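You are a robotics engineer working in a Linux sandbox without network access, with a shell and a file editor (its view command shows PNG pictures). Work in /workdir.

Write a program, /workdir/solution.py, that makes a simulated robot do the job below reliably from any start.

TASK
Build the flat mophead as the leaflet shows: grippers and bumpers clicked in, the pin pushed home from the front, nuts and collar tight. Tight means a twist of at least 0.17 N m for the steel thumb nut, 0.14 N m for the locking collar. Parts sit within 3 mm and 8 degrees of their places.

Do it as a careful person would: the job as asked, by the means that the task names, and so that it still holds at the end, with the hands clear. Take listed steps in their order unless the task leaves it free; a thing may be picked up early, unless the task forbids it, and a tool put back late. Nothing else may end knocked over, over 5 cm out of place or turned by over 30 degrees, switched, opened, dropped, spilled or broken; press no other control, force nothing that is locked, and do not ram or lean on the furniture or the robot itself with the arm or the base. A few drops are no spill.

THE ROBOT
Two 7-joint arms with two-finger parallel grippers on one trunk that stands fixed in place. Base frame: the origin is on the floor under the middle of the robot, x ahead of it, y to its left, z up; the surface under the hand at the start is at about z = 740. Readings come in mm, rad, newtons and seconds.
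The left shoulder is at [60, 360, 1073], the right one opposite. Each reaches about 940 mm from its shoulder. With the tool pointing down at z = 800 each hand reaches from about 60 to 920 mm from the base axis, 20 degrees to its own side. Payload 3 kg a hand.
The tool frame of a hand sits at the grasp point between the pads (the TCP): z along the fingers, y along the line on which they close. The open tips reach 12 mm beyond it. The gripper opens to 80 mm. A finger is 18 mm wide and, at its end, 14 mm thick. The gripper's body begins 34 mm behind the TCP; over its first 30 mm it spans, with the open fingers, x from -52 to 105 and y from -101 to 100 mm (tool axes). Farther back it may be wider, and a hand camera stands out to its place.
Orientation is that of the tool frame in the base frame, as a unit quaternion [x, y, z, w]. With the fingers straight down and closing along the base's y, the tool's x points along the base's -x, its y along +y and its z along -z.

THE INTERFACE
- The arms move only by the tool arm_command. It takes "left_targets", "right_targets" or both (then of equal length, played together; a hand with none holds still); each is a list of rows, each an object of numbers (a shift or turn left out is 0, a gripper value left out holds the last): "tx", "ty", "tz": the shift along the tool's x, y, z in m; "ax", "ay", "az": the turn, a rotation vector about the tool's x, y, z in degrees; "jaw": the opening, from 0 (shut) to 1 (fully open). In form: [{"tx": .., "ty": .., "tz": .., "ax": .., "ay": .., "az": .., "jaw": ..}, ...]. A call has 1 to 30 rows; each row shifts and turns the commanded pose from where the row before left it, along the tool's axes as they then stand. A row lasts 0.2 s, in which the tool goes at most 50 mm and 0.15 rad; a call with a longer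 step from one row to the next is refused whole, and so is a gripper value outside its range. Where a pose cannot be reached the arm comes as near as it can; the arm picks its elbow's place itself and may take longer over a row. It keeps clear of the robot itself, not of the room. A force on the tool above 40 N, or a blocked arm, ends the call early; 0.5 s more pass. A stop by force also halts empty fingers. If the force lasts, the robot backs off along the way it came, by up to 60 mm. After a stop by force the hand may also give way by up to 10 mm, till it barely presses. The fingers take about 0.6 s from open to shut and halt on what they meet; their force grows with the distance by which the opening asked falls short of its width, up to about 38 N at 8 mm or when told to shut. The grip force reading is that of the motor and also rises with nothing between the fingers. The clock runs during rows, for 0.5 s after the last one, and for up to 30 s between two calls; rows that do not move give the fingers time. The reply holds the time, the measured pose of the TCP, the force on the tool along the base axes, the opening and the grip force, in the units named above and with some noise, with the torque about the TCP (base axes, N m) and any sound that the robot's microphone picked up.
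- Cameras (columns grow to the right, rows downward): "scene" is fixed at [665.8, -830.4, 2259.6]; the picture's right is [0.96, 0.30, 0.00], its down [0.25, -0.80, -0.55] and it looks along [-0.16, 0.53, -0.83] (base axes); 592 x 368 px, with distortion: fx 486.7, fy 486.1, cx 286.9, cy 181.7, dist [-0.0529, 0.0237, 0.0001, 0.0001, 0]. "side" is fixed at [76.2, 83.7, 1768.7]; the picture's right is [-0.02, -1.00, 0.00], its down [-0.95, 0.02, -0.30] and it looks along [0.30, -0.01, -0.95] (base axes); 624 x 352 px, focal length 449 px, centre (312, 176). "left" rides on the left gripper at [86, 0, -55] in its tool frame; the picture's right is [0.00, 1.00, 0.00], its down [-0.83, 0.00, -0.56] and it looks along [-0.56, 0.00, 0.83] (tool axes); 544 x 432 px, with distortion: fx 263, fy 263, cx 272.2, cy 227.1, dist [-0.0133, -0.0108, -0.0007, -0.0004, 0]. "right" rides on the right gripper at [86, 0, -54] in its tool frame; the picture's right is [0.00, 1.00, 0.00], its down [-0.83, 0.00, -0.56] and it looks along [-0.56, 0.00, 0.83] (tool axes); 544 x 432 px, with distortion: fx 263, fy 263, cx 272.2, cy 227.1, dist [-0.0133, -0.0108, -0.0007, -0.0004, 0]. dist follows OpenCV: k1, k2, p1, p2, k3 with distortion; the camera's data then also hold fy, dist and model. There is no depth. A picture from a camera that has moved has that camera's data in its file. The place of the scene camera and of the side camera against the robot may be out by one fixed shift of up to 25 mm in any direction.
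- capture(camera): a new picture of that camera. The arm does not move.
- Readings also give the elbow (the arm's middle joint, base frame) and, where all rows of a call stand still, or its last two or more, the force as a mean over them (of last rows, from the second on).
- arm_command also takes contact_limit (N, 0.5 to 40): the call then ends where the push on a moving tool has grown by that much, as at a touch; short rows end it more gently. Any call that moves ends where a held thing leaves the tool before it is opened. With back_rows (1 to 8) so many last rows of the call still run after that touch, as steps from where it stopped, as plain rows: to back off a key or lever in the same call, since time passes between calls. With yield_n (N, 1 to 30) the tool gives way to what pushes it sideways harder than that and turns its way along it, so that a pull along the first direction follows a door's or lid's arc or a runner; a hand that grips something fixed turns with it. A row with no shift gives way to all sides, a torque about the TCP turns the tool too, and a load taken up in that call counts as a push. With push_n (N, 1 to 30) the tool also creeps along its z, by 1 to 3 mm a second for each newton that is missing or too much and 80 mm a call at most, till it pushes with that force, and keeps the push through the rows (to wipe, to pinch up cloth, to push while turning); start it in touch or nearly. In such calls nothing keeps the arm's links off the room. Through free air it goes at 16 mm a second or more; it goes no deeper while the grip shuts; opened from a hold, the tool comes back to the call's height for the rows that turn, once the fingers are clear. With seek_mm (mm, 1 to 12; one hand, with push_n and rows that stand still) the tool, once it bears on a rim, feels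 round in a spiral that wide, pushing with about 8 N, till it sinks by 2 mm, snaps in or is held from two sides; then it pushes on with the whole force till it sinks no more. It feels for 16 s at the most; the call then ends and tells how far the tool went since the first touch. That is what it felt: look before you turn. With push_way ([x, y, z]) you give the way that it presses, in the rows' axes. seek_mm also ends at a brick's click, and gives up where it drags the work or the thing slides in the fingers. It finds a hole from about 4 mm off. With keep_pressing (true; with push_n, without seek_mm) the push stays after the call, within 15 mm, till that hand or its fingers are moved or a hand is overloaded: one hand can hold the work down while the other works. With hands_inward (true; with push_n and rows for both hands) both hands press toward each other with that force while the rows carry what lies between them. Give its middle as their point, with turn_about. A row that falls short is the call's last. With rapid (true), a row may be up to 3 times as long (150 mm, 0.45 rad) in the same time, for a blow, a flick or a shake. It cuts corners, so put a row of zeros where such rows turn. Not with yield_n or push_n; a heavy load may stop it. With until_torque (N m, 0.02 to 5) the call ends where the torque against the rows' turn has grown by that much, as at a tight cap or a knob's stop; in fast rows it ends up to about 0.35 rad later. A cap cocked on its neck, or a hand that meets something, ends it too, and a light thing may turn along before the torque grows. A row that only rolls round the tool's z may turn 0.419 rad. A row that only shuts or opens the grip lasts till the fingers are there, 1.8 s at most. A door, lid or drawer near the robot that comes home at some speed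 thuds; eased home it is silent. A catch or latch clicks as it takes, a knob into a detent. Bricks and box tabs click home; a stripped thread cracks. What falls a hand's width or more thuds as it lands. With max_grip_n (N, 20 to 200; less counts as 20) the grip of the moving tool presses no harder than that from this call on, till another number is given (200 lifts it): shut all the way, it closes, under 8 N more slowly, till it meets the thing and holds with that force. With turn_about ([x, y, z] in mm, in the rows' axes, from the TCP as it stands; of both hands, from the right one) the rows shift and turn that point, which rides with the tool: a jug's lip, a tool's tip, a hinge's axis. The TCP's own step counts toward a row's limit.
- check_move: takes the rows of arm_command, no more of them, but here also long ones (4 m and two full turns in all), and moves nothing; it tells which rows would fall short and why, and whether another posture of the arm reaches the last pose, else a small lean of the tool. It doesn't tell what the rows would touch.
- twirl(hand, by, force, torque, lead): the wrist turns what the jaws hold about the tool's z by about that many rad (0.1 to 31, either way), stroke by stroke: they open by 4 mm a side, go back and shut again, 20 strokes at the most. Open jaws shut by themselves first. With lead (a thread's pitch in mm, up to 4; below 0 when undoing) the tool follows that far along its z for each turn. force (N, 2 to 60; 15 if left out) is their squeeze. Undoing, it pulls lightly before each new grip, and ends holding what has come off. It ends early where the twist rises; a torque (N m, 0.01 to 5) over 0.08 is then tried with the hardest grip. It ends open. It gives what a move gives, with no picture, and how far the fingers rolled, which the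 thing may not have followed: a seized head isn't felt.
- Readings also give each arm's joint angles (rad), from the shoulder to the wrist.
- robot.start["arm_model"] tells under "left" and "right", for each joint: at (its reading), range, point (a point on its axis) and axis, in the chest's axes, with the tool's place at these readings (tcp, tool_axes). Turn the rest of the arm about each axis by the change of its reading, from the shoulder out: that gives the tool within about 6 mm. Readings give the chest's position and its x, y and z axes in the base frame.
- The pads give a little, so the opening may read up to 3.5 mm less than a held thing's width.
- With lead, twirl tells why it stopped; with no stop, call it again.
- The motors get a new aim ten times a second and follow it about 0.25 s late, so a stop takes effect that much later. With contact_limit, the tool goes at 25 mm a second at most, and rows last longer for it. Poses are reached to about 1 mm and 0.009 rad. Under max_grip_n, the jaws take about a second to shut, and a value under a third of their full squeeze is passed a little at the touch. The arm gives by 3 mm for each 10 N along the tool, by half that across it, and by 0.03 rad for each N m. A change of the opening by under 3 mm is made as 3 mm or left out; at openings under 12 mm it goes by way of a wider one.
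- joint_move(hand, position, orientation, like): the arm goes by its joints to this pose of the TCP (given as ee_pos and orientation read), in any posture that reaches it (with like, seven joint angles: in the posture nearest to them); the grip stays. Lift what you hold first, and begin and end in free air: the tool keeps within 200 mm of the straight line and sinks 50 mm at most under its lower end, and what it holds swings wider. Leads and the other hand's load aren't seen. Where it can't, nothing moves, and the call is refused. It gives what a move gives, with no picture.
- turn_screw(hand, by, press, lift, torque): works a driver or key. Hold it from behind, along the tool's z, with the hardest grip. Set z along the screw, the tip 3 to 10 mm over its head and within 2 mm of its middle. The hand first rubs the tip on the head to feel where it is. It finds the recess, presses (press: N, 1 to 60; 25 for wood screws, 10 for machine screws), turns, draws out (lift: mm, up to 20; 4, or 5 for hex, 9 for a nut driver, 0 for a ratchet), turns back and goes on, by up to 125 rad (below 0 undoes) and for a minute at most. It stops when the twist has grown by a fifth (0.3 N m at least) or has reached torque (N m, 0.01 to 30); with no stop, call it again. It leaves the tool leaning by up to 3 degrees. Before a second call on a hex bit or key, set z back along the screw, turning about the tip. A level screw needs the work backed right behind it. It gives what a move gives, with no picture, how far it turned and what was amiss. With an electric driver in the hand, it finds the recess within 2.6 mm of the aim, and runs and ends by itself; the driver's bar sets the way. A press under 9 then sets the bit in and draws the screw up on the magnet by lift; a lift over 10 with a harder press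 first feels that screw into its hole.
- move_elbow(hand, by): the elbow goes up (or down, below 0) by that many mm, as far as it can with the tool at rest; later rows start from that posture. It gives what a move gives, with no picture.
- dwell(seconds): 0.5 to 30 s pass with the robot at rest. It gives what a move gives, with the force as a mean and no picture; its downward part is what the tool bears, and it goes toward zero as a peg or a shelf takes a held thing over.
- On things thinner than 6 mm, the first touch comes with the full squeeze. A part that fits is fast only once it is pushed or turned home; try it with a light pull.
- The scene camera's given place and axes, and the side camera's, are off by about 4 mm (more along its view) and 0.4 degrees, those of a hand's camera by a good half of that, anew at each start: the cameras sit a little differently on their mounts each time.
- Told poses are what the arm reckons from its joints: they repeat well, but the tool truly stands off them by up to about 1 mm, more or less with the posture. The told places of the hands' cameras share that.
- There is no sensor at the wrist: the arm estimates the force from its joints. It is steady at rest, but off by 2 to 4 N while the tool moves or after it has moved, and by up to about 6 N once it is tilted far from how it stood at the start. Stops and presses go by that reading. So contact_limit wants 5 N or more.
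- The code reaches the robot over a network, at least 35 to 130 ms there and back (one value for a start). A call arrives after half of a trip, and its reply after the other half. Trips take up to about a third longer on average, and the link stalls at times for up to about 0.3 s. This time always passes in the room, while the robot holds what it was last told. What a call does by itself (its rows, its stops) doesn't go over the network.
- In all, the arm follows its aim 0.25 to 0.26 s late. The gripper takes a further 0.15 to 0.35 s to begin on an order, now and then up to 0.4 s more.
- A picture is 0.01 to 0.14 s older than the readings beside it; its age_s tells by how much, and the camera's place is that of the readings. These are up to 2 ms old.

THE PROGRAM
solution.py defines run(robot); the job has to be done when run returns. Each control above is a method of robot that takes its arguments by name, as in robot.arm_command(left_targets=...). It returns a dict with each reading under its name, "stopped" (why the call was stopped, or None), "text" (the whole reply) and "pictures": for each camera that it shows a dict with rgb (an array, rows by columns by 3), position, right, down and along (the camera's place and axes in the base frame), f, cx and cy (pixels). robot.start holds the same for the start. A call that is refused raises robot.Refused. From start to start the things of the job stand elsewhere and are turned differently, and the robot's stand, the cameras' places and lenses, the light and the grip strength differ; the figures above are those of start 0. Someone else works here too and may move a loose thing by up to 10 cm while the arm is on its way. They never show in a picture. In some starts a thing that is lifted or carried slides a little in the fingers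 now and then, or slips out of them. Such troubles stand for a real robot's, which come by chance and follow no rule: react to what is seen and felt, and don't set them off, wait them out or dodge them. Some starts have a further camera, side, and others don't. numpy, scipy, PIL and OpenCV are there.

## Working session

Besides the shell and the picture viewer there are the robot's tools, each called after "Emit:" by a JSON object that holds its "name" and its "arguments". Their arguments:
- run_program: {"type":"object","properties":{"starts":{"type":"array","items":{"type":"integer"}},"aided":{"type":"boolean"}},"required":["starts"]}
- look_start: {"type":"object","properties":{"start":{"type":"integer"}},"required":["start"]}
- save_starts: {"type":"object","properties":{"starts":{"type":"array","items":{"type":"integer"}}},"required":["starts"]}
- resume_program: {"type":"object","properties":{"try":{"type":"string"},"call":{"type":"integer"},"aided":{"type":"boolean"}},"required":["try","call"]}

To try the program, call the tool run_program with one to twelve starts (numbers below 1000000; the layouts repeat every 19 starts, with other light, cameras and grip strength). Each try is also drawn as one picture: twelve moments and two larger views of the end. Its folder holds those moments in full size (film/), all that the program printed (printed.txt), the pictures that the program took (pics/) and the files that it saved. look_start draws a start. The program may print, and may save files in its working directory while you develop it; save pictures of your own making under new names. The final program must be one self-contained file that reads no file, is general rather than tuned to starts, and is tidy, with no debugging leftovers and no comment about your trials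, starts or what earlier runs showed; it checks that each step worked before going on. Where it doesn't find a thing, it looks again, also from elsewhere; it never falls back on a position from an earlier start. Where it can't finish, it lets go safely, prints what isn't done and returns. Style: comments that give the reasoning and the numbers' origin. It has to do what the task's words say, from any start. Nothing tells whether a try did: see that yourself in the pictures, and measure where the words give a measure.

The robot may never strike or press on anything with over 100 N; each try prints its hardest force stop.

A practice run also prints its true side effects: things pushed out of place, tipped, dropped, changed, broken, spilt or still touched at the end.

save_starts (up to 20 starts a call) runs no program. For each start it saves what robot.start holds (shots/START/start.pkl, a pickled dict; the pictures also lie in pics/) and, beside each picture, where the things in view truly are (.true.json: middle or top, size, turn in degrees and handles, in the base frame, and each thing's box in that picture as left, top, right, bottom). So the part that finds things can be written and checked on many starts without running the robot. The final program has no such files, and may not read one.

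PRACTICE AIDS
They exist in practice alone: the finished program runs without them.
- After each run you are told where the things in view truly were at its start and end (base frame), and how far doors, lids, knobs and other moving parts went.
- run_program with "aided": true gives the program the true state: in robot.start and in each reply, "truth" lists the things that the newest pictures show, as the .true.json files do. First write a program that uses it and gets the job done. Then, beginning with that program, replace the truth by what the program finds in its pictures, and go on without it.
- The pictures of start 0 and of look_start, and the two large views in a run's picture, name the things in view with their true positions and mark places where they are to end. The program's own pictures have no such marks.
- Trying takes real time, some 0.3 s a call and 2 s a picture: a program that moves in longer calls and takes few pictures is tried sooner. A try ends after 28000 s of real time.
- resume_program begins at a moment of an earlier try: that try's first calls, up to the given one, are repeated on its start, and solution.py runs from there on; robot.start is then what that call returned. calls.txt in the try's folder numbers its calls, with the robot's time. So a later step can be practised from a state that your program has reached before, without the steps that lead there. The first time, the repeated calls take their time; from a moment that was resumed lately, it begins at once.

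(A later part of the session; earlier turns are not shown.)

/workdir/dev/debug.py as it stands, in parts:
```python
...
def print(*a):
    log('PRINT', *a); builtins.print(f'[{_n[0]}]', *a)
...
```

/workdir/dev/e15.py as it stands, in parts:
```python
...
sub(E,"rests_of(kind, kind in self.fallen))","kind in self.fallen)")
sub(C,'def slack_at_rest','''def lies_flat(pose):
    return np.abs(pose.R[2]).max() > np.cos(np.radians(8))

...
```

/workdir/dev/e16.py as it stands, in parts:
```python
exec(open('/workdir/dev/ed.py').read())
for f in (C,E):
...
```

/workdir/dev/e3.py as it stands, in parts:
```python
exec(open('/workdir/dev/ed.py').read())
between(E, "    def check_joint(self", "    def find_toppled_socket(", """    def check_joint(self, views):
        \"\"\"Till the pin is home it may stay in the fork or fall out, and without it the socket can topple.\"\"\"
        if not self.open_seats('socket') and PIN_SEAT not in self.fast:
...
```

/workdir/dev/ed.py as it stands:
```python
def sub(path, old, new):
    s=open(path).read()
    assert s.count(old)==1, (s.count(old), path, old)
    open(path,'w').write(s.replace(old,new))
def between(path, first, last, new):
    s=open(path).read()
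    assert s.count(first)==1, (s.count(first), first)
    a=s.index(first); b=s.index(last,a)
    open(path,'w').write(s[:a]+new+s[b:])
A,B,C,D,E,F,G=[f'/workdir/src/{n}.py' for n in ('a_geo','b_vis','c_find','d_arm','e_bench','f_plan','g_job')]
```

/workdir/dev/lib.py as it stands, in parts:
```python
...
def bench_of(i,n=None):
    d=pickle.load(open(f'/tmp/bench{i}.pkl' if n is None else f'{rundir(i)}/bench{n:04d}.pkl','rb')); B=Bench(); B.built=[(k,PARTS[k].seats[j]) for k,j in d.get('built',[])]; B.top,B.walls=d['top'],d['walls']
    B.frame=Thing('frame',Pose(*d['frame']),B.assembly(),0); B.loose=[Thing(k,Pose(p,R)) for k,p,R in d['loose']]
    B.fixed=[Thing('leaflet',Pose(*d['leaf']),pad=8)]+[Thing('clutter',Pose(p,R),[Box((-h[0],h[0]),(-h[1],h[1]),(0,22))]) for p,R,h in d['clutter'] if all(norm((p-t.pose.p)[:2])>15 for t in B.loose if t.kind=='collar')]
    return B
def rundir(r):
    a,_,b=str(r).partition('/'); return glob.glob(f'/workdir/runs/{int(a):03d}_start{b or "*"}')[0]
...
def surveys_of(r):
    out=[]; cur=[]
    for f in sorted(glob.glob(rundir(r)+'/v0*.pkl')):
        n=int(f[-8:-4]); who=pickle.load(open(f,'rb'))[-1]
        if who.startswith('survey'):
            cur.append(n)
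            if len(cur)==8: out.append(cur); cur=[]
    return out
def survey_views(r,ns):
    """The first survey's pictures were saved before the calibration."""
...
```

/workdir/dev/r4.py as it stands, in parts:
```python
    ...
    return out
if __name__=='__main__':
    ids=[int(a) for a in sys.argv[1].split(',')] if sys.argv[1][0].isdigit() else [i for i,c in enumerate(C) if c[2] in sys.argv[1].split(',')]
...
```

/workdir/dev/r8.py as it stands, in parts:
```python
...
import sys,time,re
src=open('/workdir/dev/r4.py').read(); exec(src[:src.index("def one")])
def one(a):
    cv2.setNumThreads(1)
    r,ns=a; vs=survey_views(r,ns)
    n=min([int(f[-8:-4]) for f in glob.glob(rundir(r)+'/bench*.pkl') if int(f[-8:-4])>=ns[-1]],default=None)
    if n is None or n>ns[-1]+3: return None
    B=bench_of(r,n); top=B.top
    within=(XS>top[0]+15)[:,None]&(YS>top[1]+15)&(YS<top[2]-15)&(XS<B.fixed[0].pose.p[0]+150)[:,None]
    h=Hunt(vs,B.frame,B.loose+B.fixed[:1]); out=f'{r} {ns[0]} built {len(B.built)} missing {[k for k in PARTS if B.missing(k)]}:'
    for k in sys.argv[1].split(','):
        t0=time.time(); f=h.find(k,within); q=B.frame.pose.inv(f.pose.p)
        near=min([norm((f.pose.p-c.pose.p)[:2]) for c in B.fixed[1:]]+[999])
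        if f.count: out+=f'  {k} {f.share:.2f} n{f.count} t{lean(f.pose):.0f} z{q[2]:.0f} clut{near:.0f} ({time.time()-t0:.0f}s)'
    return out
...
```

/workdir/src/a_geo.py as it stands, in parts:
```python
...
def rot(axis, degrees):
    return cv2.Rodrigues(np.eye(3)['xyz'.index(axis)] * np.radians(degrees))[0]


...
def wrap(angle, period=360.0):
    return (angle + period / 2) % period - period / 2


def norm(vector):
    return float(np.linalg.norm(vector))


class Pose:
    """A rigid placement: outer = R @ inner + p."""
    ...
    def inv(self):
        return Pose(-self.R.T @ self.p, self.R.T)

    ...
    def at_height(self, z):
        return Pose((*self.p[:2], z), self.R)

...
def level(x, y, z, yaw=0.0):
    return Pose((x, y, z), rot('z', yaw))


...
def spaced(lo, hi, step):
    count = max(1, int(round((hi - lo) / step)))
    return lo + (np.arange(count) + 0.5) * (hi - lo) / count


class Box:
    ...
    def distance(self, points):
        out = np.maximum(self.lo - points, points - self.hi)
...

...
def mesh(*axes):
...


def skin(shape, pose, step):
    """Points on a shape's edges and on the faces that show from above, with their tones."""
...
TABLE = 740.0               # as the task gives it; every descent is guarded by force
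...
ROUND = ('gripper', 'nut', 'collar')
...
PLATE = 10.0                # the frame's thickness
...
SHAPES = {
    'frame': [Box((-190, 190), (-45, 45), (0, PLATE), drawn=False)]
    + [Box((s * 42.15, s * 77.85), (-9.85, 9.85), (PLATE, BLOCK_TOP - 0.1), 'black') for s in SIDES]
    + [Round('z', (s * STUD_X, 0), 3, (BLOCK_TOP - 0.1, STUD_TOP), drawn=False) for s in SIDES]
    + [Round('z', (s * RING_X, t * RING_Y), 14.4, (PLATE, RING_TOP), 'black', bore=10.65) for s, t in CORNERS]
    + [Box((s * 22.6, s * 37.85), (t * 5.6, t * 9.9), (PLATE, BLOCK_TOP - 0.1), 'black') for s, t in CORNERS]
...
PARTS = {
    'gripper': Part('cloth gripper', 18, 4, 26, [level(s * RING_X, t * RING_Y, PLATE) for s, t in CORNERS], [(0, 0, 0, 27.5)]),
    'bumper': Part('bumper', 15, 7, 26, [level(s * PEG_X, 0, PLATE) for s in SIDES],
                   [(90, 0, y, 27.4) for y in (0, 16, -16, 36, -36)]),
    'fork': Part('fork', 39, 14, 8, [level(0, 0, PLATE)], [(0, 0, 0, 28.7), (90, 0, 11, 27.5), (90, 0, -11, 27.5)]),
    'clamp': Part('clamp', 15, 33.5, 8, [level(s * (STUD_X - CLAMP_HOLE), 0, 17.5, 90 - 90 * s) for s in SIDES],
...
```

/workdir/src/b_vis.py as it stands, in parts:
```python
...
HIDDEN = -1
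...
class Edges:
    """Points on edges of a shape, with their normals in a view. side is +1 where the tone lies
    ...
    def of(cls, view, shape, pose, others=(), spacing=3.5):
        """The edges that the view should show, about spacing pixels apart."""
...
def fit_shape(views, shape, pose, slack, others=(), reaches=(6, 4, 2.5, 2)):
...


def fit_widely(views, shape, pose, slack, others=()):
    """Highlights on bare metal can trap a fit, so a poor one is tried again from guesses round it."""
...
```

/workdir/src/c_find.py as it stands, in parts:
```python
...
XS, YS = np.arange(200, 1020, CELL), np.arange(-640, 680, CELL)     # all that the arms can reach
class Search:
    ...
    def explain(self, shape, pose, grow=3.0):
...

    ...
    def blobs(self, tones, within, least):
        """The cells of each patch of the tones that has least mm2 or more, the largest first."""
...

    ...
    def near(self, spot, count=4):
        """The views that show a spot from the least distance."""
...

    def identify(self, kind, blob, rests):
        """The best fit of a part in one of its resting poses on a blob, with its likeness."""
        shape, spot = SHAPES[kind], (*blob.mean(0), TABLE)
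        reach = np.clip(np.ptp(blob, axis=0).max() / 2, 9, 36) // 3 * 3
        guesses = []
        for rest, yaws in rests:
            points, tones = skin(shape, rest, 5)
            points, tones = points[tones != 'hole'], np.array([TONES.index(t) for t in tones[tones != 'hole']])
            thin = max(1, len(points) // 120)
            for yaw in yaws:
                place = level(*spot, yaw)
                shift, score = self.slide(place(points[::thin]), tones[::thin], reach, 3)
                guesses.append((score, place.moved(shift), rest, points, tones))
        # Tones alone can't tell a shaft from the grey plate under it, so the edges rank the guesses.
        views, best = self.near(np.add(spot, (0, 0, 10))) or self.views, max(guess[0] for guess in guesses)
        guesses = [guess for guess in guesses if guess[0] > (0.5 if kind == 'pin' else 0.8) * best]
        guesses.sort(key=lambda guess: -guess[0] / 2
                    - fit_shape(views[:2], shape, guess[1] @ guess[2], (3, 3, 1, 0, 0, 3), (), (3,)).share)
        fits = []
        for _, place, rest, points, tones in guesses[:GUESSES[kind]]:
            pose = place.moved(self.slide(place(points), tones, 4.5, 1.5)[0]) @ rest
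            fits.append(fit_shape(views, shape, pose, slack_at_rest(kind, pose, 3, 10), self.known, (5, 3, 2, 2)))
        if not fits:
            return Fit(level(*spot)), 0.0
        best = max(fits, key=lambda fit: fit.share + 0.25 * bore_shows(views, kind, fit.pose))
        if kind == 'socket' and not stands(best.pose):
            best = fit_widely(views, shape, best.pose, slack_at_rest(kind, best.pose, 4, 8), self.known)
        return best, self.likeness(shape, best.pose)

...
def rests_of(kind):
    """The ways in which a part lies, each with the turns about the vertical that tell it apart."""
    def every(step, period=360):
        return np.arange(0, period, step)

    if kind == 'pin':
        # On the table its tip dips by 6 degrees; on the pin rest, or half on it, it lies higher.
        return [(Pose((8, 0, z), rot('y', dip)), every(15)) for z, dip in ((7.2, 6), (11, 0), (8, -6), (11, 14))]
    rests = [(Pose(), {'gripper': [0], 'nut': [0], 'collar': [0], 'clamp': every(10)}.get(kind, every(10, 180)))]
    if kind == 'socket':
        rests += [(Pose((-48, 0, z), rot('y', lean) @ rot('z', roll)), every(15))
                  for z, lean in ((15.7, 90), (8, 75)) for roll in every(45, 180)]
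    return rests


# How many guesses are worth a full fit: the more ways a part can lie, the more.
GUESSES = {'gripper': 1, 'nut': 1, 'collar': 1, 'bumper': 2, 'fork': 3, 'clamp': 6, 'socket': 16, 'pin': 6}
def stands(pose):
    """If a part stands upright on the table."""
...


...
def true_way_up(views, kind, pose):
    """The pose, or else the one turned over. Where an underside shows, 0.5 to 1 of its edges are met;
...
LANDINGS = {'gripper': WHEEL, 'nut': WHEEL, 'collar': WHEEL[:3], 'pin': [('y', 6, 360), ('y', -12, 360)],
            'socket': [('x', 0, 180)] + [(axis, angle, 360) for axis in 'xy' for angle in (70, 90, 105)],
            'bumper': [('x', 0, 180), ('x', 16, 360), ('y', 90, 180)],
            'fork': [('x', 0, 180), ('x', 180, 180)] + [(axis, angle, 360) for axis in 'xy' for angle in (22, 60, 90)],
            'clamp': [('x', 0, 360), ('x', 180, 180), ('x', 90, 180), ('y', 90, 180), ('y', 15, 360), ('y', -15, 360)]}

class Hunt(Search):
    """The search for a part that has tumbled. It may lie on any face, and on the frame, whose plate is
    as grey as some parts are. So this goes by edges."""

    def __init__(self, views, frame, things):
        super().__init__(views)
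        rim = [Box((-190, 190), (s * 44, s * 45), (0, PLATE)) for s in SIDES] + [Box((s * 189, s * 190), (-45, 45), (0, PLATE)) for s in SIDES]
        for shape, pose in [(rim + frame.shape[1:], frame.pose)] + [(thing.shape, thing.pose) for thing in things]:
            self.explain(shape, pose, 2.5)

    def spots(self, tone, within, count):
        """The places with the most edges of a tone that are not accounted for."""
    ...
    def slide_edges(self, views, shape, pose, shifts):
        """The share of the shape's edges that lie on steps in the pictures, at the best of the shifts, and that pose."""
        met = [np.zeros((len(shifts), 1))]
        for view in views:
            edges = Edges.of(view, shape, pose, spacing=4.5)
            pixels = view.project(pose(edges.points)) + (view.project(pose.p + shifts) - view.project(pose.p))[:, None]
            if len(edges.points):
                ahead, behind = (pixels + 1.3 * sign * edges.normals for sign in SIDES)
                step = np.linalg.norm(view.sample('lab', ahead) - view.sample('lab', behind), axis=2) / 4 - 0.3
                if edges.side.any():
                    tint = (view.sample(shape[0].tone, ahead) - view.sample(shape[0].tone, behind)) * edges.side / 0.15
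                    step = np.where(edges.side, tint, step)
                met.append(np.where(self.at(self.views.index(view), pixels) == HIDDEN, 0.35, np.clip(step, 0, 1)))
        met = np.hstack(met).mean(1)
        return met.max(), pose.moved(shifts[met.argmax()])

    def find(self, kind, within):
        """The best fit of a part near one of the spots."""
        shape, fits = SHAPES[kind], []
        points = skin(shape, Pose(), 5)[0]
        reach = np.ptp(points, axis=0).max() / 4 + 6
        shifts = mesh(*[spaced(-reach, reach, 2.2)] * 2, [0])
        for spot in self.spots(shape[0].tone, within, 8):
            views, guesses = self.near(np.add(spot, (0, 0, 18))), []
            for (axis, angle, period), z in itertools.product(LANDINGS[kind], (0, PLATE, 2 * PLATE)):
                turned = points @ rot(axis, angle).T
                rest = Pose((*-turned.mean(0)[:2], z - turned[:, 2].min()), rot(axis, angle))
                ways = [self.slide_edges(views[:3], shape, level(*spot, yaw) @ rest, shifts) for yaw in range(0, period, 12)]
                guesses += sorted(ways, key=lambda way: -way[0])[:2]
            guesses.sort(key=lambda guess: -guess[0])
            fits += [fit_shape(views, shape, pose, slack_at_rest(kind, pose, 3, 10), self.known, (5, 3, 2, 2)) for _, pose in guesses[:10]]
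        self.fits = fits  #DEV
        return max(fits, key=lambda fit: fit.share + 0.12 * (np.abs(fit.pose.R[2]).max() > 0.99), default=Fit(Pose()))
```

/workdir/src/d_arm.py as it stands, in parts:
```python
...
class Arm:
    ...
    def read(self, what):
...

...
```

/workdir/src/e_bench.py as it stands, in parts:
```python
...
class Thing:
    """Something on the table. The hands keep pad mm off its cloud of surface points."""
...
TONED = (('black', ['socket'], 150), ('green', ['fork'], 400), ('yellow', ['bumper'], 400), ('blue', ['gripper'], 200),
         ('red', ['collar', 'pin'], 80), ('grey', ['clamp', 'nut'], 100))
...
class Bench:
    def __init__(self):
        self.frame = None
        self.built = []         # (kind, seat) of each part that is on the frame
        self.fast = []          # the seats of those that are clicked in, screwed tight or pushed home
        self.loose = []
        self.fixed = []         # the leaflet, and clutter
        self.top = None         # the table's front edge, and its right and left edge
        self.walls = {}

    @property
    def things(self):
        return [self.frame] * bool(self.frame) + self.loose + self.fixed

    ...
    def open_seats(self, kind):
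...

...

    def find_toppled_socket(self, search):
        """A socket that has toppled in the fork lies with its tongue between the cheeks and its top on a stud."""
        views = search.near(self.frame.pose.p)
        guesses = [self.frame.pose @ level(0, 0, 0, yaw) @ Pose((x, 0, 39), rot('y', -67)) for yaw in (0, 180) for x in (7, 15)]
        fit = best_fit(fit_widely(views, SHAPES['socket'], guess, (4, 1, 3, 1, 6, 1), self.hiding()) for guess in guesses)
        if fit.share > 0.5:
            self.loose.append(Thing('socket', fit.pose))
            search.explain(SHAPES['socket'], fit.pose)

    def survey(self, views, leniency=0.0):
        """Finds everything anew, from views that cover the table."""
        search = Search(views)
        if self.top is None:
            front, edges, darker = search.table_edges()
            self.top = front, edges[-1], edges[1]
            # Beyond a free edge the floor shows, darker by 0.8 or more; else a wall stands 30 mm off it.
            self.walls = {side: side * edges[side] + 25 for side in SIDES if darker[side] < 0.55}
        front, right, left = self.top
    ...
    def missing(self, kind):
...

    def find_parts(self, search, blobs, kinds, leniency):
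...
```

```bash
cd /workdir && cat > dev/e17.py <<'E'
exec(open('/workdir/dev/ed.py').read())
s=open(C).read()
s=s[:s.index('    def find(self, kind, within):')]+'''    def find(self, kind, within):
        """The fits of a part near the spots, the best first, each with its merit and its middle."""
        shape, found = SHAPES[kind], []
        points = skin(shape, Pose(), 5)[0]
        middle, reach = (points.min(0) + points.max(0)) / 2, np.ptp(points, axis=0).max() / 4 + 6
        shifts = mesh(*[spaced(-reach, reach, 2.2)] * 2, [0])
        for spot in self.spots(shape[0].tone, within, 8):
            views, guesses = self.near(np.add(spot, (0, 0, 18))), []
            for (axis, angle, period), z in itertools.product(LANDINGS[kind], (0, PLATE, 2 * PLATE)):
                turn = rot(axis, angle)
                rest = Pose((*-(turn @ middle)[:2], z - (points @ turn[2]).min()), turn)
                ways = [self.slide_edges(views[:3], shape, level(*spot, yaw) @ rest, shifts) for yaw in range(0, period, 12)]
                guesses += sorted(ways, key=lambda way: -way[0])[:2]
            for _, guess in sorted(guesses, key=lambda guess: -guess[0])[:10]:
                fit = fit_shape(views, shape, guess, slack_at_rest(kind, guess, 3, 10), self.known, (5, 3, 2, 2))
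                seen = fit.count / max(1, sum(len(Edges.of(view, shape, fit.pose).points) for view in views))
                # From afar a lean hardly shows in a small part, and most parts lie flat on a face.
                flat = np.abs(fit.pose.R[2]).max() > np.cos(np.radians(8))
                found.append((HIDDEN_EDGE + seen * (fit.share - HIDDEN_EDGE) + 0.08 * flat, fit.pose(middle), fit.pose))
        return sorted(found, key=lambda entry: -entry[0])
'''
s=s.replace("== HIDDEN, 0.35,","== HIDDEN, HIDDEN_EDGE,").replace("\n\n\nclass Hunt(Search):","\nHIDDEN_EDGE = 0.35     # an edge that can't be seen counts as much as one that is met by chance\n\n\nclass Hunt(Search):")
open(C,'w').write(s)
between(C,"    rests = [(Pose(), {'gripper': [0]","# How many guesses","""    return [(Pose(), [0] if kind in ROUND else every(10, 360 if kind == 'clamp' else 180))]


""")
sub(C,'''        if kind == 'socket' and not stands(best.pose):
            best = fit_widely(views, shape, best.pose, slack_at_rest(kind, best.pose, 4, 8), self.known)
''','')
sub(C,'"""The ways in which a part lies, each','"""The ways in which a part is laid out, each')
between(E,'    def find_toppled_socket','    def survey(','')
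sub(E,'''        self.walls = {}

''','''        self.walls = {}
        self.holders = None     # the socket's stand and the pin's rest
        self.handled = set()    # the kinds that were taken up in the present step, and may have tumbled

''')
between(E,'''        self.loose, self.fixed = [], [Thing('leaflet\'''','''        # What is left over''','''        suspects = self.handled | {thing.kind for thing in self.loose if thing.tipped}
        self.loose, self.fixed = [], [Thing('leaflet', foot, pad=8)]
        search.explain(SHAPES['leaflet'], foot, 5)
        within &= (XS < foot.p[0] + 150)[:, None]

        self.find_standing(search, within, set(PARTS) - suspects, leniency)
        if self.holders is not None:
            for kind in filter(self.missing, PARTS):
                self.find_tumbled(search, within, kind, leniency)
            self.find_standing(search, within, suspects, leniency)
''')
sub(E,'''                       if all(norm(blob.mean(0) - middle) > 15 for middle in collars)]
''','''                       if all(norm(blob.mean(0) - middle) > 15 for middle in collars)]
        if self.holders is None:
            self.holders = self.fixed[1:]
''')
sub(E,'''    def find_parts(self, search, blobs, kinds, leniency):
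''','''    def find_standing(self, search, within, wanted, leniency):
        for tone, kinds, least in TONED:
            # A second round takes apart what lay in one patch.
            for _ in range(2):
                self.match_blobs(search, search.blobs([tone], within, least), [kind for kind in kinds if kind in wanted], leniency)

    def match_blobs(self, search, blobs, kinds, leniency):
''')
between(E,'''                self.loose.append(Thing(kind, pose.at_height(TABLE) if''','    def clutter_at','''                self.add_loose(search, kind, pose)

    def find_tumbled(self, search, within, kind, leniency):
        """By their edges alone, the stand and the rest would pass for a clamp or a nut, so they are left out."""
        hunt, middles = Hunt(search.views, self.frame, self.loose + self.fixed), []
        holders = self.holders * (kind in ('clamp', 'nut'))
        for merit, middle, pose in hunt.find(kind, within):
            taken = [norm(middle - other) < 22 for other in middles]
            taken += [thing.shape[0].distance(thing.pose.inv([(*middle[:2], TABLE + 10)]))[0] < 2 for thing in holders]
            if merit > 0.64 - leniency and self.missing(kind) and not any(taken):
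                middles.append(middle)
                self.add_loose(search, kind, true_way_up(hunt.near(middle), kind, pose))

    def add_loose(self, search, kind, pose):
        self.loose.append(Thing(kind, settled(kind, pose)))
        search.explain(SHAPES[kind], pose)

''')
sub(C,'def slack_at_rest','''def settled(kind, pose):
    """A part that all but stands on the table does so exactly."""
    return level(*pose.p[:2], TABLE, pose.yaw) if kind != 'pin' and stands(pose) else pose


def slack_at_rest''')
E
python3 dev/e17.py
cat > dev/r9.py <<'E'
# whole surveys of real runs, with suspects and with parts said to be missing: r9.py runs
import sys,time,re
src=open('/workdir/dev/r4.py').read(); exec(src[:src.index("def one")])
def one(r):
    cv2.setNumThreads(1)
    S=surveys_of(r); B=Bench(); B.survey(survey_views(r,S[0])); ns=S[-1]
    n=min([int(f[-8:-4]) for f in glob.glob(rundir(r)+'/bench*.pkl') if int(f[-8:-4])>=ns[-1]],default=None)
    if n is None or n>ns[-1]+3: return None
    B0=bench_of(r,n); B.built=B0.built; vs=survey_views(r,ns); t0=time.time()
    kinds=[k for k in sys.argv[1].split(',') if B.open_seats(k)]
    B.handled=set(kinds); log=[]
    find=Hunt.find; missing=Bench.missing
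    def spy(s,k,w):
        F=find(s,k,w); true=[t.pose for t in B0.loose if t.kind==k]; hold=B.holders*(k in('nut','clamp'))
        good=[max([m for m,c,P in F if norm((P.p-T.p)[:2])<8]+[0]) for T in true]
        false=[(m,c) for m,c,P in F if all(norm((c-T.p)[:2])>(22 if k!='socket' else 40) for T in true) and not any(t.shape[0].distance(t.pose.inv([(*c[:2],750)]))[0]<2 for t in hold)][:1]
        log.append(f'{k} {np.round(good,2)} false {[(round(m,2),B.frame.pose.inv(c).round().tolist()) for m,c in false]}'); return F
    Hunt.find=spy
    B.survey(vs); Hunt.find=find
    bad=[]
    for T in B0.loose:
        same=[t for t in B.loose if t.kind==T.kind and norm(t.pose.p-T.pose.p)<5 and not t.tipped and (t.kind in ROUND+('socket',) or abs(wrap(t.pose.yaw-T.pose.yaw,360 if t.kind in('clamp','pin') else 180))<10)]
        if not same: bad.append((T.kind,T.pose,[t.pose for t in B.loose if t.kind==T.kind and norm(t.pose.p-T.pose.p)<50]))
    return f'{r} built {len(B.built)} {time.time()-t0:.0f}s '+'; '.join(log)+(f'\n     DIFF {bad}' if bad else '')
if __name__=='__main__':
    with Pool(2) as p:
        for o in p.imap(one,sys.argv[2].split(',')):
            if o: print(o,flush=True)
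E
export OMP_NUM_THREADS=1 OPENBLAS_NUM_THREADS=1; time python3 dev/r9.py nut,clamp,gripper,pin,collar,socket 43/151,43/152,43/154,43/155,43/157,43/159,43/161,42/140,42/144,40/137
```

```text
43/151 built 6 97s clamp [1.06 1.01] false [(np.float64(0.5), [97.0, -101.0, 14.0])]; nut [0.98 1.01] false [(np.float64(0.72), [149.0, -46.0, 21.0])]; socket [1.06] false [(np.float64(0.41), [509.0, -21.0, 22.0])]; pin [0.88] false [(np.float64(0.53), [109.0, 135.0, 27.0])]; collar [0.96] false []
43/152 built 0 93s gripper [1.08 1.08 1.08 1.1 ] false []; clamp [0 0] false [(np.float64(0.5), [-2.0, -144.0, 25.0])]; nut [0.99 0.98] false [(np.float64(0.68), [-0.0, -143.0, 11.0])]; socket [1.02] false [(np.float64(0.4), [-505.0, -48.0, 14.0])]; pin [0.82] false [(np.float64(0.46), [91.0, 100.0, 7.0])]; collar [1.03] false []
43/154 built 0 73s gripper [1.08 1.09 1.08 1.  ] false []; clamp [1.02 1.  ] false [(np.float64(0.54), [240.0, -51.0, 28.0])]; nut [0.94 0.98] false [(np.float64(0.58), [-30.0, 1.0, 30.0])]; socket [0.94] false [(np.float64(0.38), [49.0, -134.0, 16.0])]; pin [0.94] false [(np.float64(0.47), [117.0, 117.0, 21.0])]; collar [0.99] false []
43/155 built 5 101s clamp [1.04 1.  ] false [(np.float64(0.68), [-114.0, -122.0, 3.0])]; nut [0.97 1.01] false [(np.float64(0.73), [-115.0, -123.0, 26.0])]; socket [0.85] false [(np.float64(0.45), [478.0, 249.0, 57.0])]; pin [0.82] false [(np.float64(0.5), [39.0, 161.0, 27.0])]; collar [1.04] false []
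43/157 built 11 64s socket [1.05] false [(np.float64(0.47), [-37.0, -230.0, 34.0])]; pin [0.92] false [(np.float64(0.46), [32.0, 120.0, 4.0])]; collar [1.06] false []
43/159 built 10 74s nut [0.98] false [(np.float64(0.64), [141.0, -112.0, 8.0])]; socket [1.07] false [(np.float64(0.51), [529.0, 117.0, 67.0])]; pin [0.65] false [(np.float64(0.44), [231.0, 76.0, 7.0])]; collar [0.93] false []
43/161 built 11 67s socket [0.98] false [(np.float64(0.41), [507.0, 213.0, 58.0])]; pin [0.88] false [(np.float64(0.49), [112.0, 135.0, 18.0])]; collar [1.06] false []
42/140 built 8 96s clamp [1.03] false [(np.float64(0.6), [230.0, -74.0, 23.0])]; nut [0.95 0.99] false [(np.float64(0.68), [130.0, -113.0, 21.0])]; socket [1.02] false [(np.float64(0.63), [554.0, 96.0, 67.0])]; pin [0.82] false [(np.float64(0.5), [232.0, 81.0, 6.0])]; collar [1.07] false []
42/144 built 10 80s nut [0.98] false [(np.float64(0.65), [48.0, -111.0, 11.0])]; socket [1.02] false [(np.float64(0.47), [515.0, 223.0, 38.0])]; pin [0.98] false [(np.float64(0.47), [115.0, 149.0, 28.0])]; collar [0.97] false []
40/137 built 9 77s nut [0.99 0.94] false [(np.float64(0.78), [77.0, -141.0, 11.0])]; socket [1.] false [(np.float64(0.44), [-67.0, -224.0, 36.0])]; pin [0.94] false [(np.float64(0.53), [138.0, 137.0, 25.0])]; collar [1.07] false []
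real	8m30.290s
user	15m38.931s
sys	0m1.621s
```

```bash
cd /workdir; ls; ls src dev keep; wc -l src/*.py; cat dev/mk.sh dev/final.sh
```

```text
__pycache__
dev
exp
keep
pics
runs
shots
solution.py
src
start0
dev:
ba.py
base0.py
base1.py
build.sh
cases.pkl
crop.py
debug.py
e1.py
e10.py
e11.py
e12.py
e13.py
e14.py
e15.py
e16.py
e17.py
e2.py
e3.py
e4.py
e5.py
e6.py
e7.py
e8.py
e9.py
ed.py
f8.pkl
final.sh
fix8.pkl
lg.py
lib.py
mk.sh
mkfix.py
mont.py
plot.py
r1.py
r2.py
r3.py
r4.py
r5.py
r6.py
r7.py
r8.py
r9.py
see.py
st.py
t1.py
t2.py
t3.py
t4.py
t5.py
t6.py
t7.py
t8.py
t9.py
truth.py
u1.py
u2.py
u3.py
u4.py
u5.py
u6.py
u7.py
u8.py
vis.py
w1.py
w2.py
w3.py
w4.py
w5.py
w6.py
w7.py
w8.py
x1.py
x_drop.py
y1.py
y2.py
y3.py
y4.py
y5.py
y6.py
y7.py
y8.py
y9.py
z1.py
z2.py
z3.py
z4.py

keep:
src_032
src_033
src_036
src_038
src_042
src_043
src_044

src:
a_geo.py
b_vis.py
c_find.py
d_arm.py
e_bench.py
f_plan.py
g_job.py
   331 src/a_geo.py
   227 src/b_vis.py
   283 src/c_find.py
   211 src/d_arm.py
   215 src/e_bench.py
   244 src/f_plan.py
   522 src/g_job.py
  2033 total
#!/bin/bash
# development build: sources + hooks (+ extra python lines given as arguments)
cd /workdir; cat src/[a-g]_*.py dev/debug.py > solution.py; for l in "$@"; do echo "$l" >> solution.py; done; python3 -m py_compile solution.py
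#!/bin/bash
cd /workdir; cat src/[a-g]_*.py > solution.py; python3 -m py_compile solution.py
```

```bash
cd /workdir; cat src/a_geo.py
```

```text
"""Builds the flat mophead in the leaflet's order, with two arms and their hand cameras.

The hands first look over the whole table and find the frame, the leaflet and each part by its
colour and outline. For each part a planner then picks the hand, the grip and a clear way. The part
is measured again from near by and in the jaws, and goes into its seat by feel. Every step is
checked, by a click, a torque, a depth or a look. After a trouble the hands lay down what they
hold, look round anew, and go on with what remains to be done.
"""

import copy
import functools
import itertools
from collections import Counter, namedtuple

import cv2
import numpy as np
from scipy.spatial.transform import Rotation


# ---------------------------------------------------------------------------------------------
# Geometry. Lengths are in mm and angles in degrees, unless a name says otherwise.
# ---------------------------------------------------------------------------------------------

def rot(axis, degrees):
    return cv2.Rodrigues(np.eye(3)['xyz'.index(axis)] * np.radians(degrees))[0]


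def turn_of(matrix):
    """The rotation vector of a matrix, in degrees."""
    return np.degrees(Rotation.from_matrix(matrix).as_rotvec())


def wrap(angle, period=360.0):
    return (angle + period / 2) % period - period / 2


def norm(vector):
    return float(np.linalg.norm(vector))


class Pose:
    """A rigid placement: outer = R @ inner + p."""

    def __init__(self, p=(0, 0, 0), R=None):
        self.p = np.array(p, float)
        self.R = np.eye(3) if R is None else np.array(R, float)

    def __matmul__(self, other):
        return Pose(self.R @ other.p + self.p, self.R @ other.R)

    def __call__(self, points):
        return np.asarray(points, float) @ self.R.T + self.p

    @property
    def inv(self):
        return Pose(-self.R.T @ self.p, self.R.T)

    @property
    def yaw(self):
        """Taken from the y axis, which stays level when a tool tilts forward."""
        return float(np.degrees(np.arctan2(-self.R[0, 1], self.R[1, 1])))

    def moved(self, shift):
        return Pose(self.p + shift, self.R)

    def raised(self, by):
        return self.moved((0, 0, by))

    def at_height(self, z):
        return Pose((*self.p[:2], z), self.R)

    def nudged(self, by):
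        """Shifted by by[:3] and turned by by[3:], both in its own axes."""
        return self @ Pose(by[:3], cv2.Rodrigues(np.radians(by[3:6]))[0])

    def to(self, other):
        """The nudge that takes this pose to the other."""
        step = self.inv @ other
        return np.r_[step.p, turn_of(step.R)]


def level(x, y, z, yaw=0.0):
    return Pose((x, y, z), rot('z', yaw))


def downward(p, yaw=0.0, tilt=0.0):
    """A tool pose with the fingers down, tilted away from the camera's side by tilt."""
    return Pose(p, rot('z', yaw) @ rot('y', 180 - tilt))


def spaced(lo, hi, step):
    count = max(1, int(round((hi - lo) / step)))
    return lo + (np.arange(count) + 0.5) * (hi - lo) / count


class Box:
    """A box along a part's axes. The tone names its colour; drawn tells if its edges are matched."""

    def __init__(self, x, y, z, tone='grey', drawn=True):
        self.lo, self.hi = np.sort(np.array([x, y, z], float), axis=1).T
        self.tone, self.drawn = tone, drawn

    def enter(self, eye, rays, grow=0.0):
        """How far along each ray the solid begins (inf for a miss)."""
        rays = np.where(np.abs(rays) < 1e-9, 1e-9, rays)
        a, b = (self.lo - grow - eye) / rays, (self.hi + grow - eye) / rays
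        near, far = np.minimum(a, b).max(1), np.maximum(a, b).min(1)
        return np.where((near < far) & (far > 0), near, np.inf)

    def distance(self, points):
        out = np.maximum(self.lo - points, points - self.hi)
        return np.linalg.norm(np.maximum(out, 0), axis=1) + np.minimum(out.max(1), 0)

    @property
    def corners(self):
        return mesh(*zip(self.lo, self.hi))

    def outline(self, eye, step):
        """Points along the edges, and the edges' directions there."""
        points, tangents = [], []
        for k in range(3):
            i, j = (k + 1) % 3, (k + 2) % 3
            along = spaced(self.lo[k], self.hi[k], step)
            for a, b in itertools.product((self.lo, self.hi), repeat=2):
                edge = np.empty((len(along), 3))
                edge[:, i], edge[:, j], edge[:, k] = a[i], b[j], along
                points.append(edge)
                tangents.append(np.tile(np.eye(3)[k], (len(along), 1)))
        return np.vstack(points), np.vstack(tangents)


class Round:
    """A cylinder along one of a part's axes; with a bore it is a tube."""

    def __init__(self, axis, at, radius, span, tone='grey', drawn=True, bore=0.0):
        self.k = 'xyz'.index(axis)
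        self.across = [i for i in range(3) if i != self.k]
        self.at, self.radius, self.span = np.array(at, float), radius, np.sort(span)
        self.tone, self.drawn, self.bore = tone, drawn, bore

    def _within(self, eye, rays, radius):
        e, d = eye[self.across] - self.at, rays[:, self.across]
        a, b = (d * d).sum(1) + 1e-12, d @ e
        root = np.sqrt(np.maximum(b * b - a * (e @ e - radius * radius), 0))
        return (-b - root) / a, (-b + root) / a

    def enter(self, eye, rays, grow=0.0):
        d = np.where(np.abs(rays[:, self.k]) < 1e-9, 1e-9, rays[:, self.k])
        a, b = (self.span[0] - grow - eye[self.k]) / d, (self.span[1] + grow - eye[self.k]) / d
        near, far = self._within(eye, rays, self.radius + grow)
        near, far = np.maximum(near, np.minimum(a, b)), np.minimum(far, np.maximum(a, b))
        if self.bore:
            first, last = self._within(eye, rays, self.bore - grow)
            near = np.where((first < near) & (near < last), last, near)
        return np.where((near < far) & (far > 0), near, np.inf)

    def _lift(self, across, along):
        points = np.empty((len(across), 3))
        points[:, self.across], points[:, self.k] = across, along
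        return points

    def rims(self, step):
        points, tangents = [], []
        for radius in filter(None, (self.radius, self.bore)):
            angle = spaced(0, 2 * np.pi, min(step / radius, 0.5))
            ring = np.c_[np.cos(angle), np.sin(angle)]
            for end in self.span:
                points.append(self._lift(self.at + radius * ring, end))
                tangents.append(self._lift(ring[:, ::-1] * [-1, 1], 0))
        return points, tangents

    def outline(self, eye, step):
        """The rims, and the two lines along which the eye's rays graze the side."""
        points, tangents = self.rims(step)
        e = eye[self.across] - self.at
        half = np.arccos(min(1.0, self.radius / (np.hypot(*e) + 1e-9)))
        along = spaced(*self.span, step)
        for angle in np.arctan2(e[1], e[0]) + np.array([-half, half]):
            graze = self.at + self.radius * np.array([np.cos(angle), np.sin(angle)])
            points.append(self._lift(np.tile(graze, (len(along), 1)), along))
            tangents.append(self._lift(np.zeros((len(along), 2)), 1))
        return np.vstack(points), np.vstack(tangents)


class Hole(Round):
    """A narrow bore, of which only the mouths are seen."""

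    def __init__(self, axis, at, radius, span):
        super().__init__(axis, at, radius, span, 'hole')

    def enter(self, eye, rays, grow=0.0):
        return np.full(len(rays), np.inf)

    def outline(self, eye, step):
        return tuple(map(np.vstack, self.rims(step / 2)))


class Groove(Box):
    """A recess, of which only the edges are seen."""

    enter = Hole.enter


class Placed:
    """A solid of one part, as it sits on another."""

    def __init__(self, solid, pose, drawn):
        self.solid, self.pose, self.back = solid, pose, pose.inv
        self.tone, self.drawn = solid.tone, solid.drawn and drawn

    def enter(self, eye, rays, grow=0.0):
        return self.solid.enter(self.back(eye), rays @ self.pose.R, grow)

    def outline(self, eye, step):
        points, tangents = self.solid.outline(self.back(eye), step)
        return self.pose(points), tangents @ self.pose.R.T


def first_hit(solids, eye, rays, grow=0.0):
    """How far along each ray the nearest solid lies, and which one that is."""
    depth = np.array([solid.enter(eye, rays, grow) for solid in solids])
    return depth.min(0), depth.argmin(0)


def mesh(*axes):
    return np.stack(np.meshgrid(*axes, indexing='ij'), -1).reshape(-1, len(axes))


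def skin(shape, pose, step):
    """Points on a shape's edges and on the faces that show from above, with their tones."""
    eye = pose.inv(pose.p + (0, 1, 1e5))
    edges = [pose(solid.outline(eye, step)[0]) for solid in shape]
    which = np.concatenate([np.full(len(edge), k) for k, edge in enumerate(edges)])
    edges = np.vstack(edges)
    rays = pose.inv(mesh(*(spaced(lo, hi, step) for lo, hi in zip(edges.min(0)[:2], edges.max(0))), pose.p[2:])) - eye
    depth, hit = first_hit(shape, eye, rays)
    met = np.isfinite(depth)
    tones = np.array([solid.tone for solid in shape])[np.r_[which, hit[met]]]
    return np.vstack([edges, pose(eye + rays[met] * depth[met, None])]), tones


# ---------------------------------------------------------------------------------------------
# The parts, as measured in close pictures. Each has its origin under its middle, as it stands
# on the table. The frame's x runs along it, and its y points to the back.
# ---------------------------------------------------------------------------------------------

TABLE = 740.0               # as the task gives it; every descent is guarded by force
SIDES = (1, -1)
ROUND = ('gripper', 'nut', 'collar')
CORNERS = tuple(itertools.product(SIDES, SIDES))
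PLATE = 10.0                # the frame's thickness
BLOCK_TOP = 24.0            # the top of the blocks that carry the studs
STUD_X, STUD_TOP = 64.0, 51.0
RING_X, RING_Y, RING_TOP = 124.0, 24.0, 14.0
PEG_X, PEG_Y, PEG_TOP = 176.0, 26.0, 17.0
CLAMP_HOLE = 12.5           # from the clamp's middle
CHEEK, FORK_TOP, FORK_FLOOR, FORK_HOLE = 14.4, 44.8, 18.5, 34.0
PIN_HEAD, PIN_SHAFT = 17.3, 32.2    # the pin's origin is on its axis, under the head; x to the tip

SHAPES = {
    'frame': [Box((-190, 190), (-45, 45), (0, PLATE), drawn=False)]
    + [Box((s * 42.15, s * 77.85), (-9.85, 9.85), (PLATE, BLOCK_TOP - 0.1), 'black') for s in SIDES]
    + [Round('z', (s * STUD_X, 0), 3, (BLOCK_TOP - 0.1, STUD_TOP), drawn=False) for s in SIDES]
    + [Round('z', (s * RING_X, t * RING_Y), 14.4, (PLATE, RING_TOP), 'black', bore=10.65) for s, t in CORNERS]
    + [Box((s * 22.6, s * 37.85), (t * 5.6, t * 9.9), (PLATE, BLOCK_TOP - 0.1), 'black') for s, t in CORNERS]
    + [Round('z', (s * PEG_X, t * PEG_Y), 4, (PLATE, PEG_TOP), drawn=False) for s, t in CORNERS],
    'gripper': [Round('z', (0, 0), 14.3, (5.5, 14.2), 'blue'), Round('z', (0, 0), 10, (0, 5.5), 'blue', drawn=False)],
    'bumper': [Box((-13.85, 13.85), (-46.8, 46.8), (0.4, 14.9), 'yellow')],
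    'fork': [Box((-21.65, 21.65), (-14.2, 14.2), (0.3, 17), 'green'), Round('x', (0, 8.9), 4.8, (-37.1, 37.1), 'green')]
    + [Box((-13.8, 13.8), (s * 7.5, s * CHEEK), (17, FORK_TOP - 0.2), 'green') for s in SIDES]
    + [Hole('y', (0, FORK_HOLE), 4.5, (s * 7.5, s * CHEEK)) for s in SIDES],
    'clamp': [Box((-26.3, 26.3), (-14.35, 14.35), (0, 16.8)), Hole('z', (CLAMP_HOLE, 0), 3.75, (6, 16.8))],
    'nut': [Round('z', (0, 0), 12, (4, 13.9)), Hole('z', (0, 0), 3.25, (4, 13.9))],
    'socket': [Box((-11.8, 11.8), (-6.85, 6.85), (0, 33.3), 'black'), Hole('y', (0, 15.4), 4.35, (-6.85, 6.85)),
               Round('z', (0, 0), 15.7, (33.3, 77.8), 'black'), Round('z', (0, 0), 13.9, (77.8, 95), 'black')],
    'pin': [Round('x', (0, 0), 7.2, (-PIN_HEAD, 0), 'red'), Round('x', (0, 0), 3.95, (0, PIN_SHAFT - 0.5))],
    'collar': [Round('z', (0, 0), 19.65, (0.2, 21.7), 'red', bore=15.2)],
    # An A3 board that leans back by 27 degrees on a prop; its origin is under the middle of its foot.
    'leaflet': [Placed(Box((-210, 210), (0, 4), (0, 297)), Pose(R=rot('x', -27)), False),
                Box((-210, 210), (10, 193), (0, 5), drawn=False)],
}

# By its outline, each of these parts looks much the same when turned over about a certain height.
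# What tells it then is the end of the stem, the peg holes, the channel or the hub.
UNDERSIDES = {'gripper': (9.85, [Hole('z', (0, 0), 10.2, (0, 7))]),
              'bumper': (7.65, [Hole('z', (0, s * PEG_Y), 4, (0.4, 7)) for s in SIDES]),
              'clamp': (8.4, [Groove((-26, 26), (s * 10.5, s * 10.5), (0, 0)) for s in SIDES]),
              'nut': (8.95, [Round('z', (0, 0), 7.2, (0, 4))])}

# height: of the TCP over the part's base (the pin's axis); it keeps the tips 2 to 3 mm off what lies below.
# entry: how deep the part goes in. push: in N; a click takes up to 22. seats: its places in the frame's axes.
# holds: the hand's yaw and place on the part, and the width that the jaws then read; the best comes first.
# The order of the parts is the leaflet's.
Part = namedtuple('Part', 'name height entry push seats holds')
PARTS = {
    'gripper': Part('cloth gripper', 18, 4, 26, [level(s * RING_X, t * RING_Y, PLATE) for s, t in CORNERS], [(0, 0, 0, 27.5)]),
    'bumper': Part('bumper', 15, 7, 26, [level(s * PEG_X, 0, PLATE) for s in SIDES],
                   [(90, 0, y, 27.4) for y in (0, 16, -16, 36, -36)]),
    'fork': Part('fork', 39, 14, 8, [level(0, 0, PLATE)], [(0, 0, 0, 28.7), (90, 0, 11, 27.5), (90, 0, -11, 27.5)]),
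    'clamp': Part('clamp', 15, 33.5, 8, [level(s * (STUD_X - CLAMP_HOLE), 0, 17.5, 90 - 90 * s) for s in SIDES],
                  [(yaw, x, 0, 28.5) for x in (0, 14, -14) for yaw in (0, 180)] + [(yaw, 0, 0, 52.4) for yaw in (90, 270)]),
    'nut': Part('thumb nut', 15.5, 10.5, 8, [level(s * STUD_X, 0, 34.5) for s in SIDES], [(0, 0, 0, 23.8)]),
    'socket': Part('socket', 72, 26.5, 8, [level(0, 0, PLATE + FORK_FLOOR)], [(yaw, 0, 0, 31.7) for yaw in range(0, 180, 30)]),
    'pin': Part('pin', 6.7, PIN_SHAFT, 13, [level(0, -CHEEK, PLATE + FORK_HOLE, 90)], [(180, 0, 0, 13.5), (0, 0, 0, 13.5)]),
    'collar': Part('collar', 19, 9.5, 8, [level(0, 0, 106)], [(0, 0, 0, 38.9)]),
}
FORK_SEAT, SOCKET_SEAT, PIN_SEAT = (PARTS[kind].seats[0] for kind in ('fork', 'socket', 'pin'))
CLICKED = {'gripper': 14.2, 'bumper': 14.9}     # the parts that click in, and their heights

# length: how far the part is screwed down. height: of the TCP over its final base, such that the pads
# have it all the way. tight: the task's least twist in N m.
Thread = namedtuple('Thread', 'pitch length height tight')
THREADS = {'nut': Thread(1.0, 6.0, 17, 0.17), 'collar': Thread(3.0, 8.5, 20, 0.14)}


def fingers(width):
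    """The fingers at an opening, in tool axes: the pad with its holder, and the stem above."""
    return [Box(x, (s * (width / 2 + lo), s * (width / 2 + hi)), z)
            for s in SIDES for x, lo, hi, z in (((-9, 9), 0, 14.5, (-6, 10.5)), ((-10.5, 10.5), 9, 21, (-18, -4)),
                                                ((-10.5, 10.5), 12, 27, (-40, -18)))]


def hand(width):
    """Fingers, body, the box at its back and the camera with its strut, as they show in the pictures."""
    return fingers(width) + [Box((-21, 21), (-101, 101), (-50, -34)), Box((-32, 32), (-103, 103), (-110, -44)),
                             Box((-52, -31), (-18, 18), (-82, -36)), Box((72, 106), (-46, 46), (-88, -44)),
                             Box((30, 75), (-20, 20), (-100, -66))]


HAND_CORNERS = np.vstack([box.corners for box in hand(80)])
TIPS = 12.4     # how far the shut tips reach beyond the TCP
```

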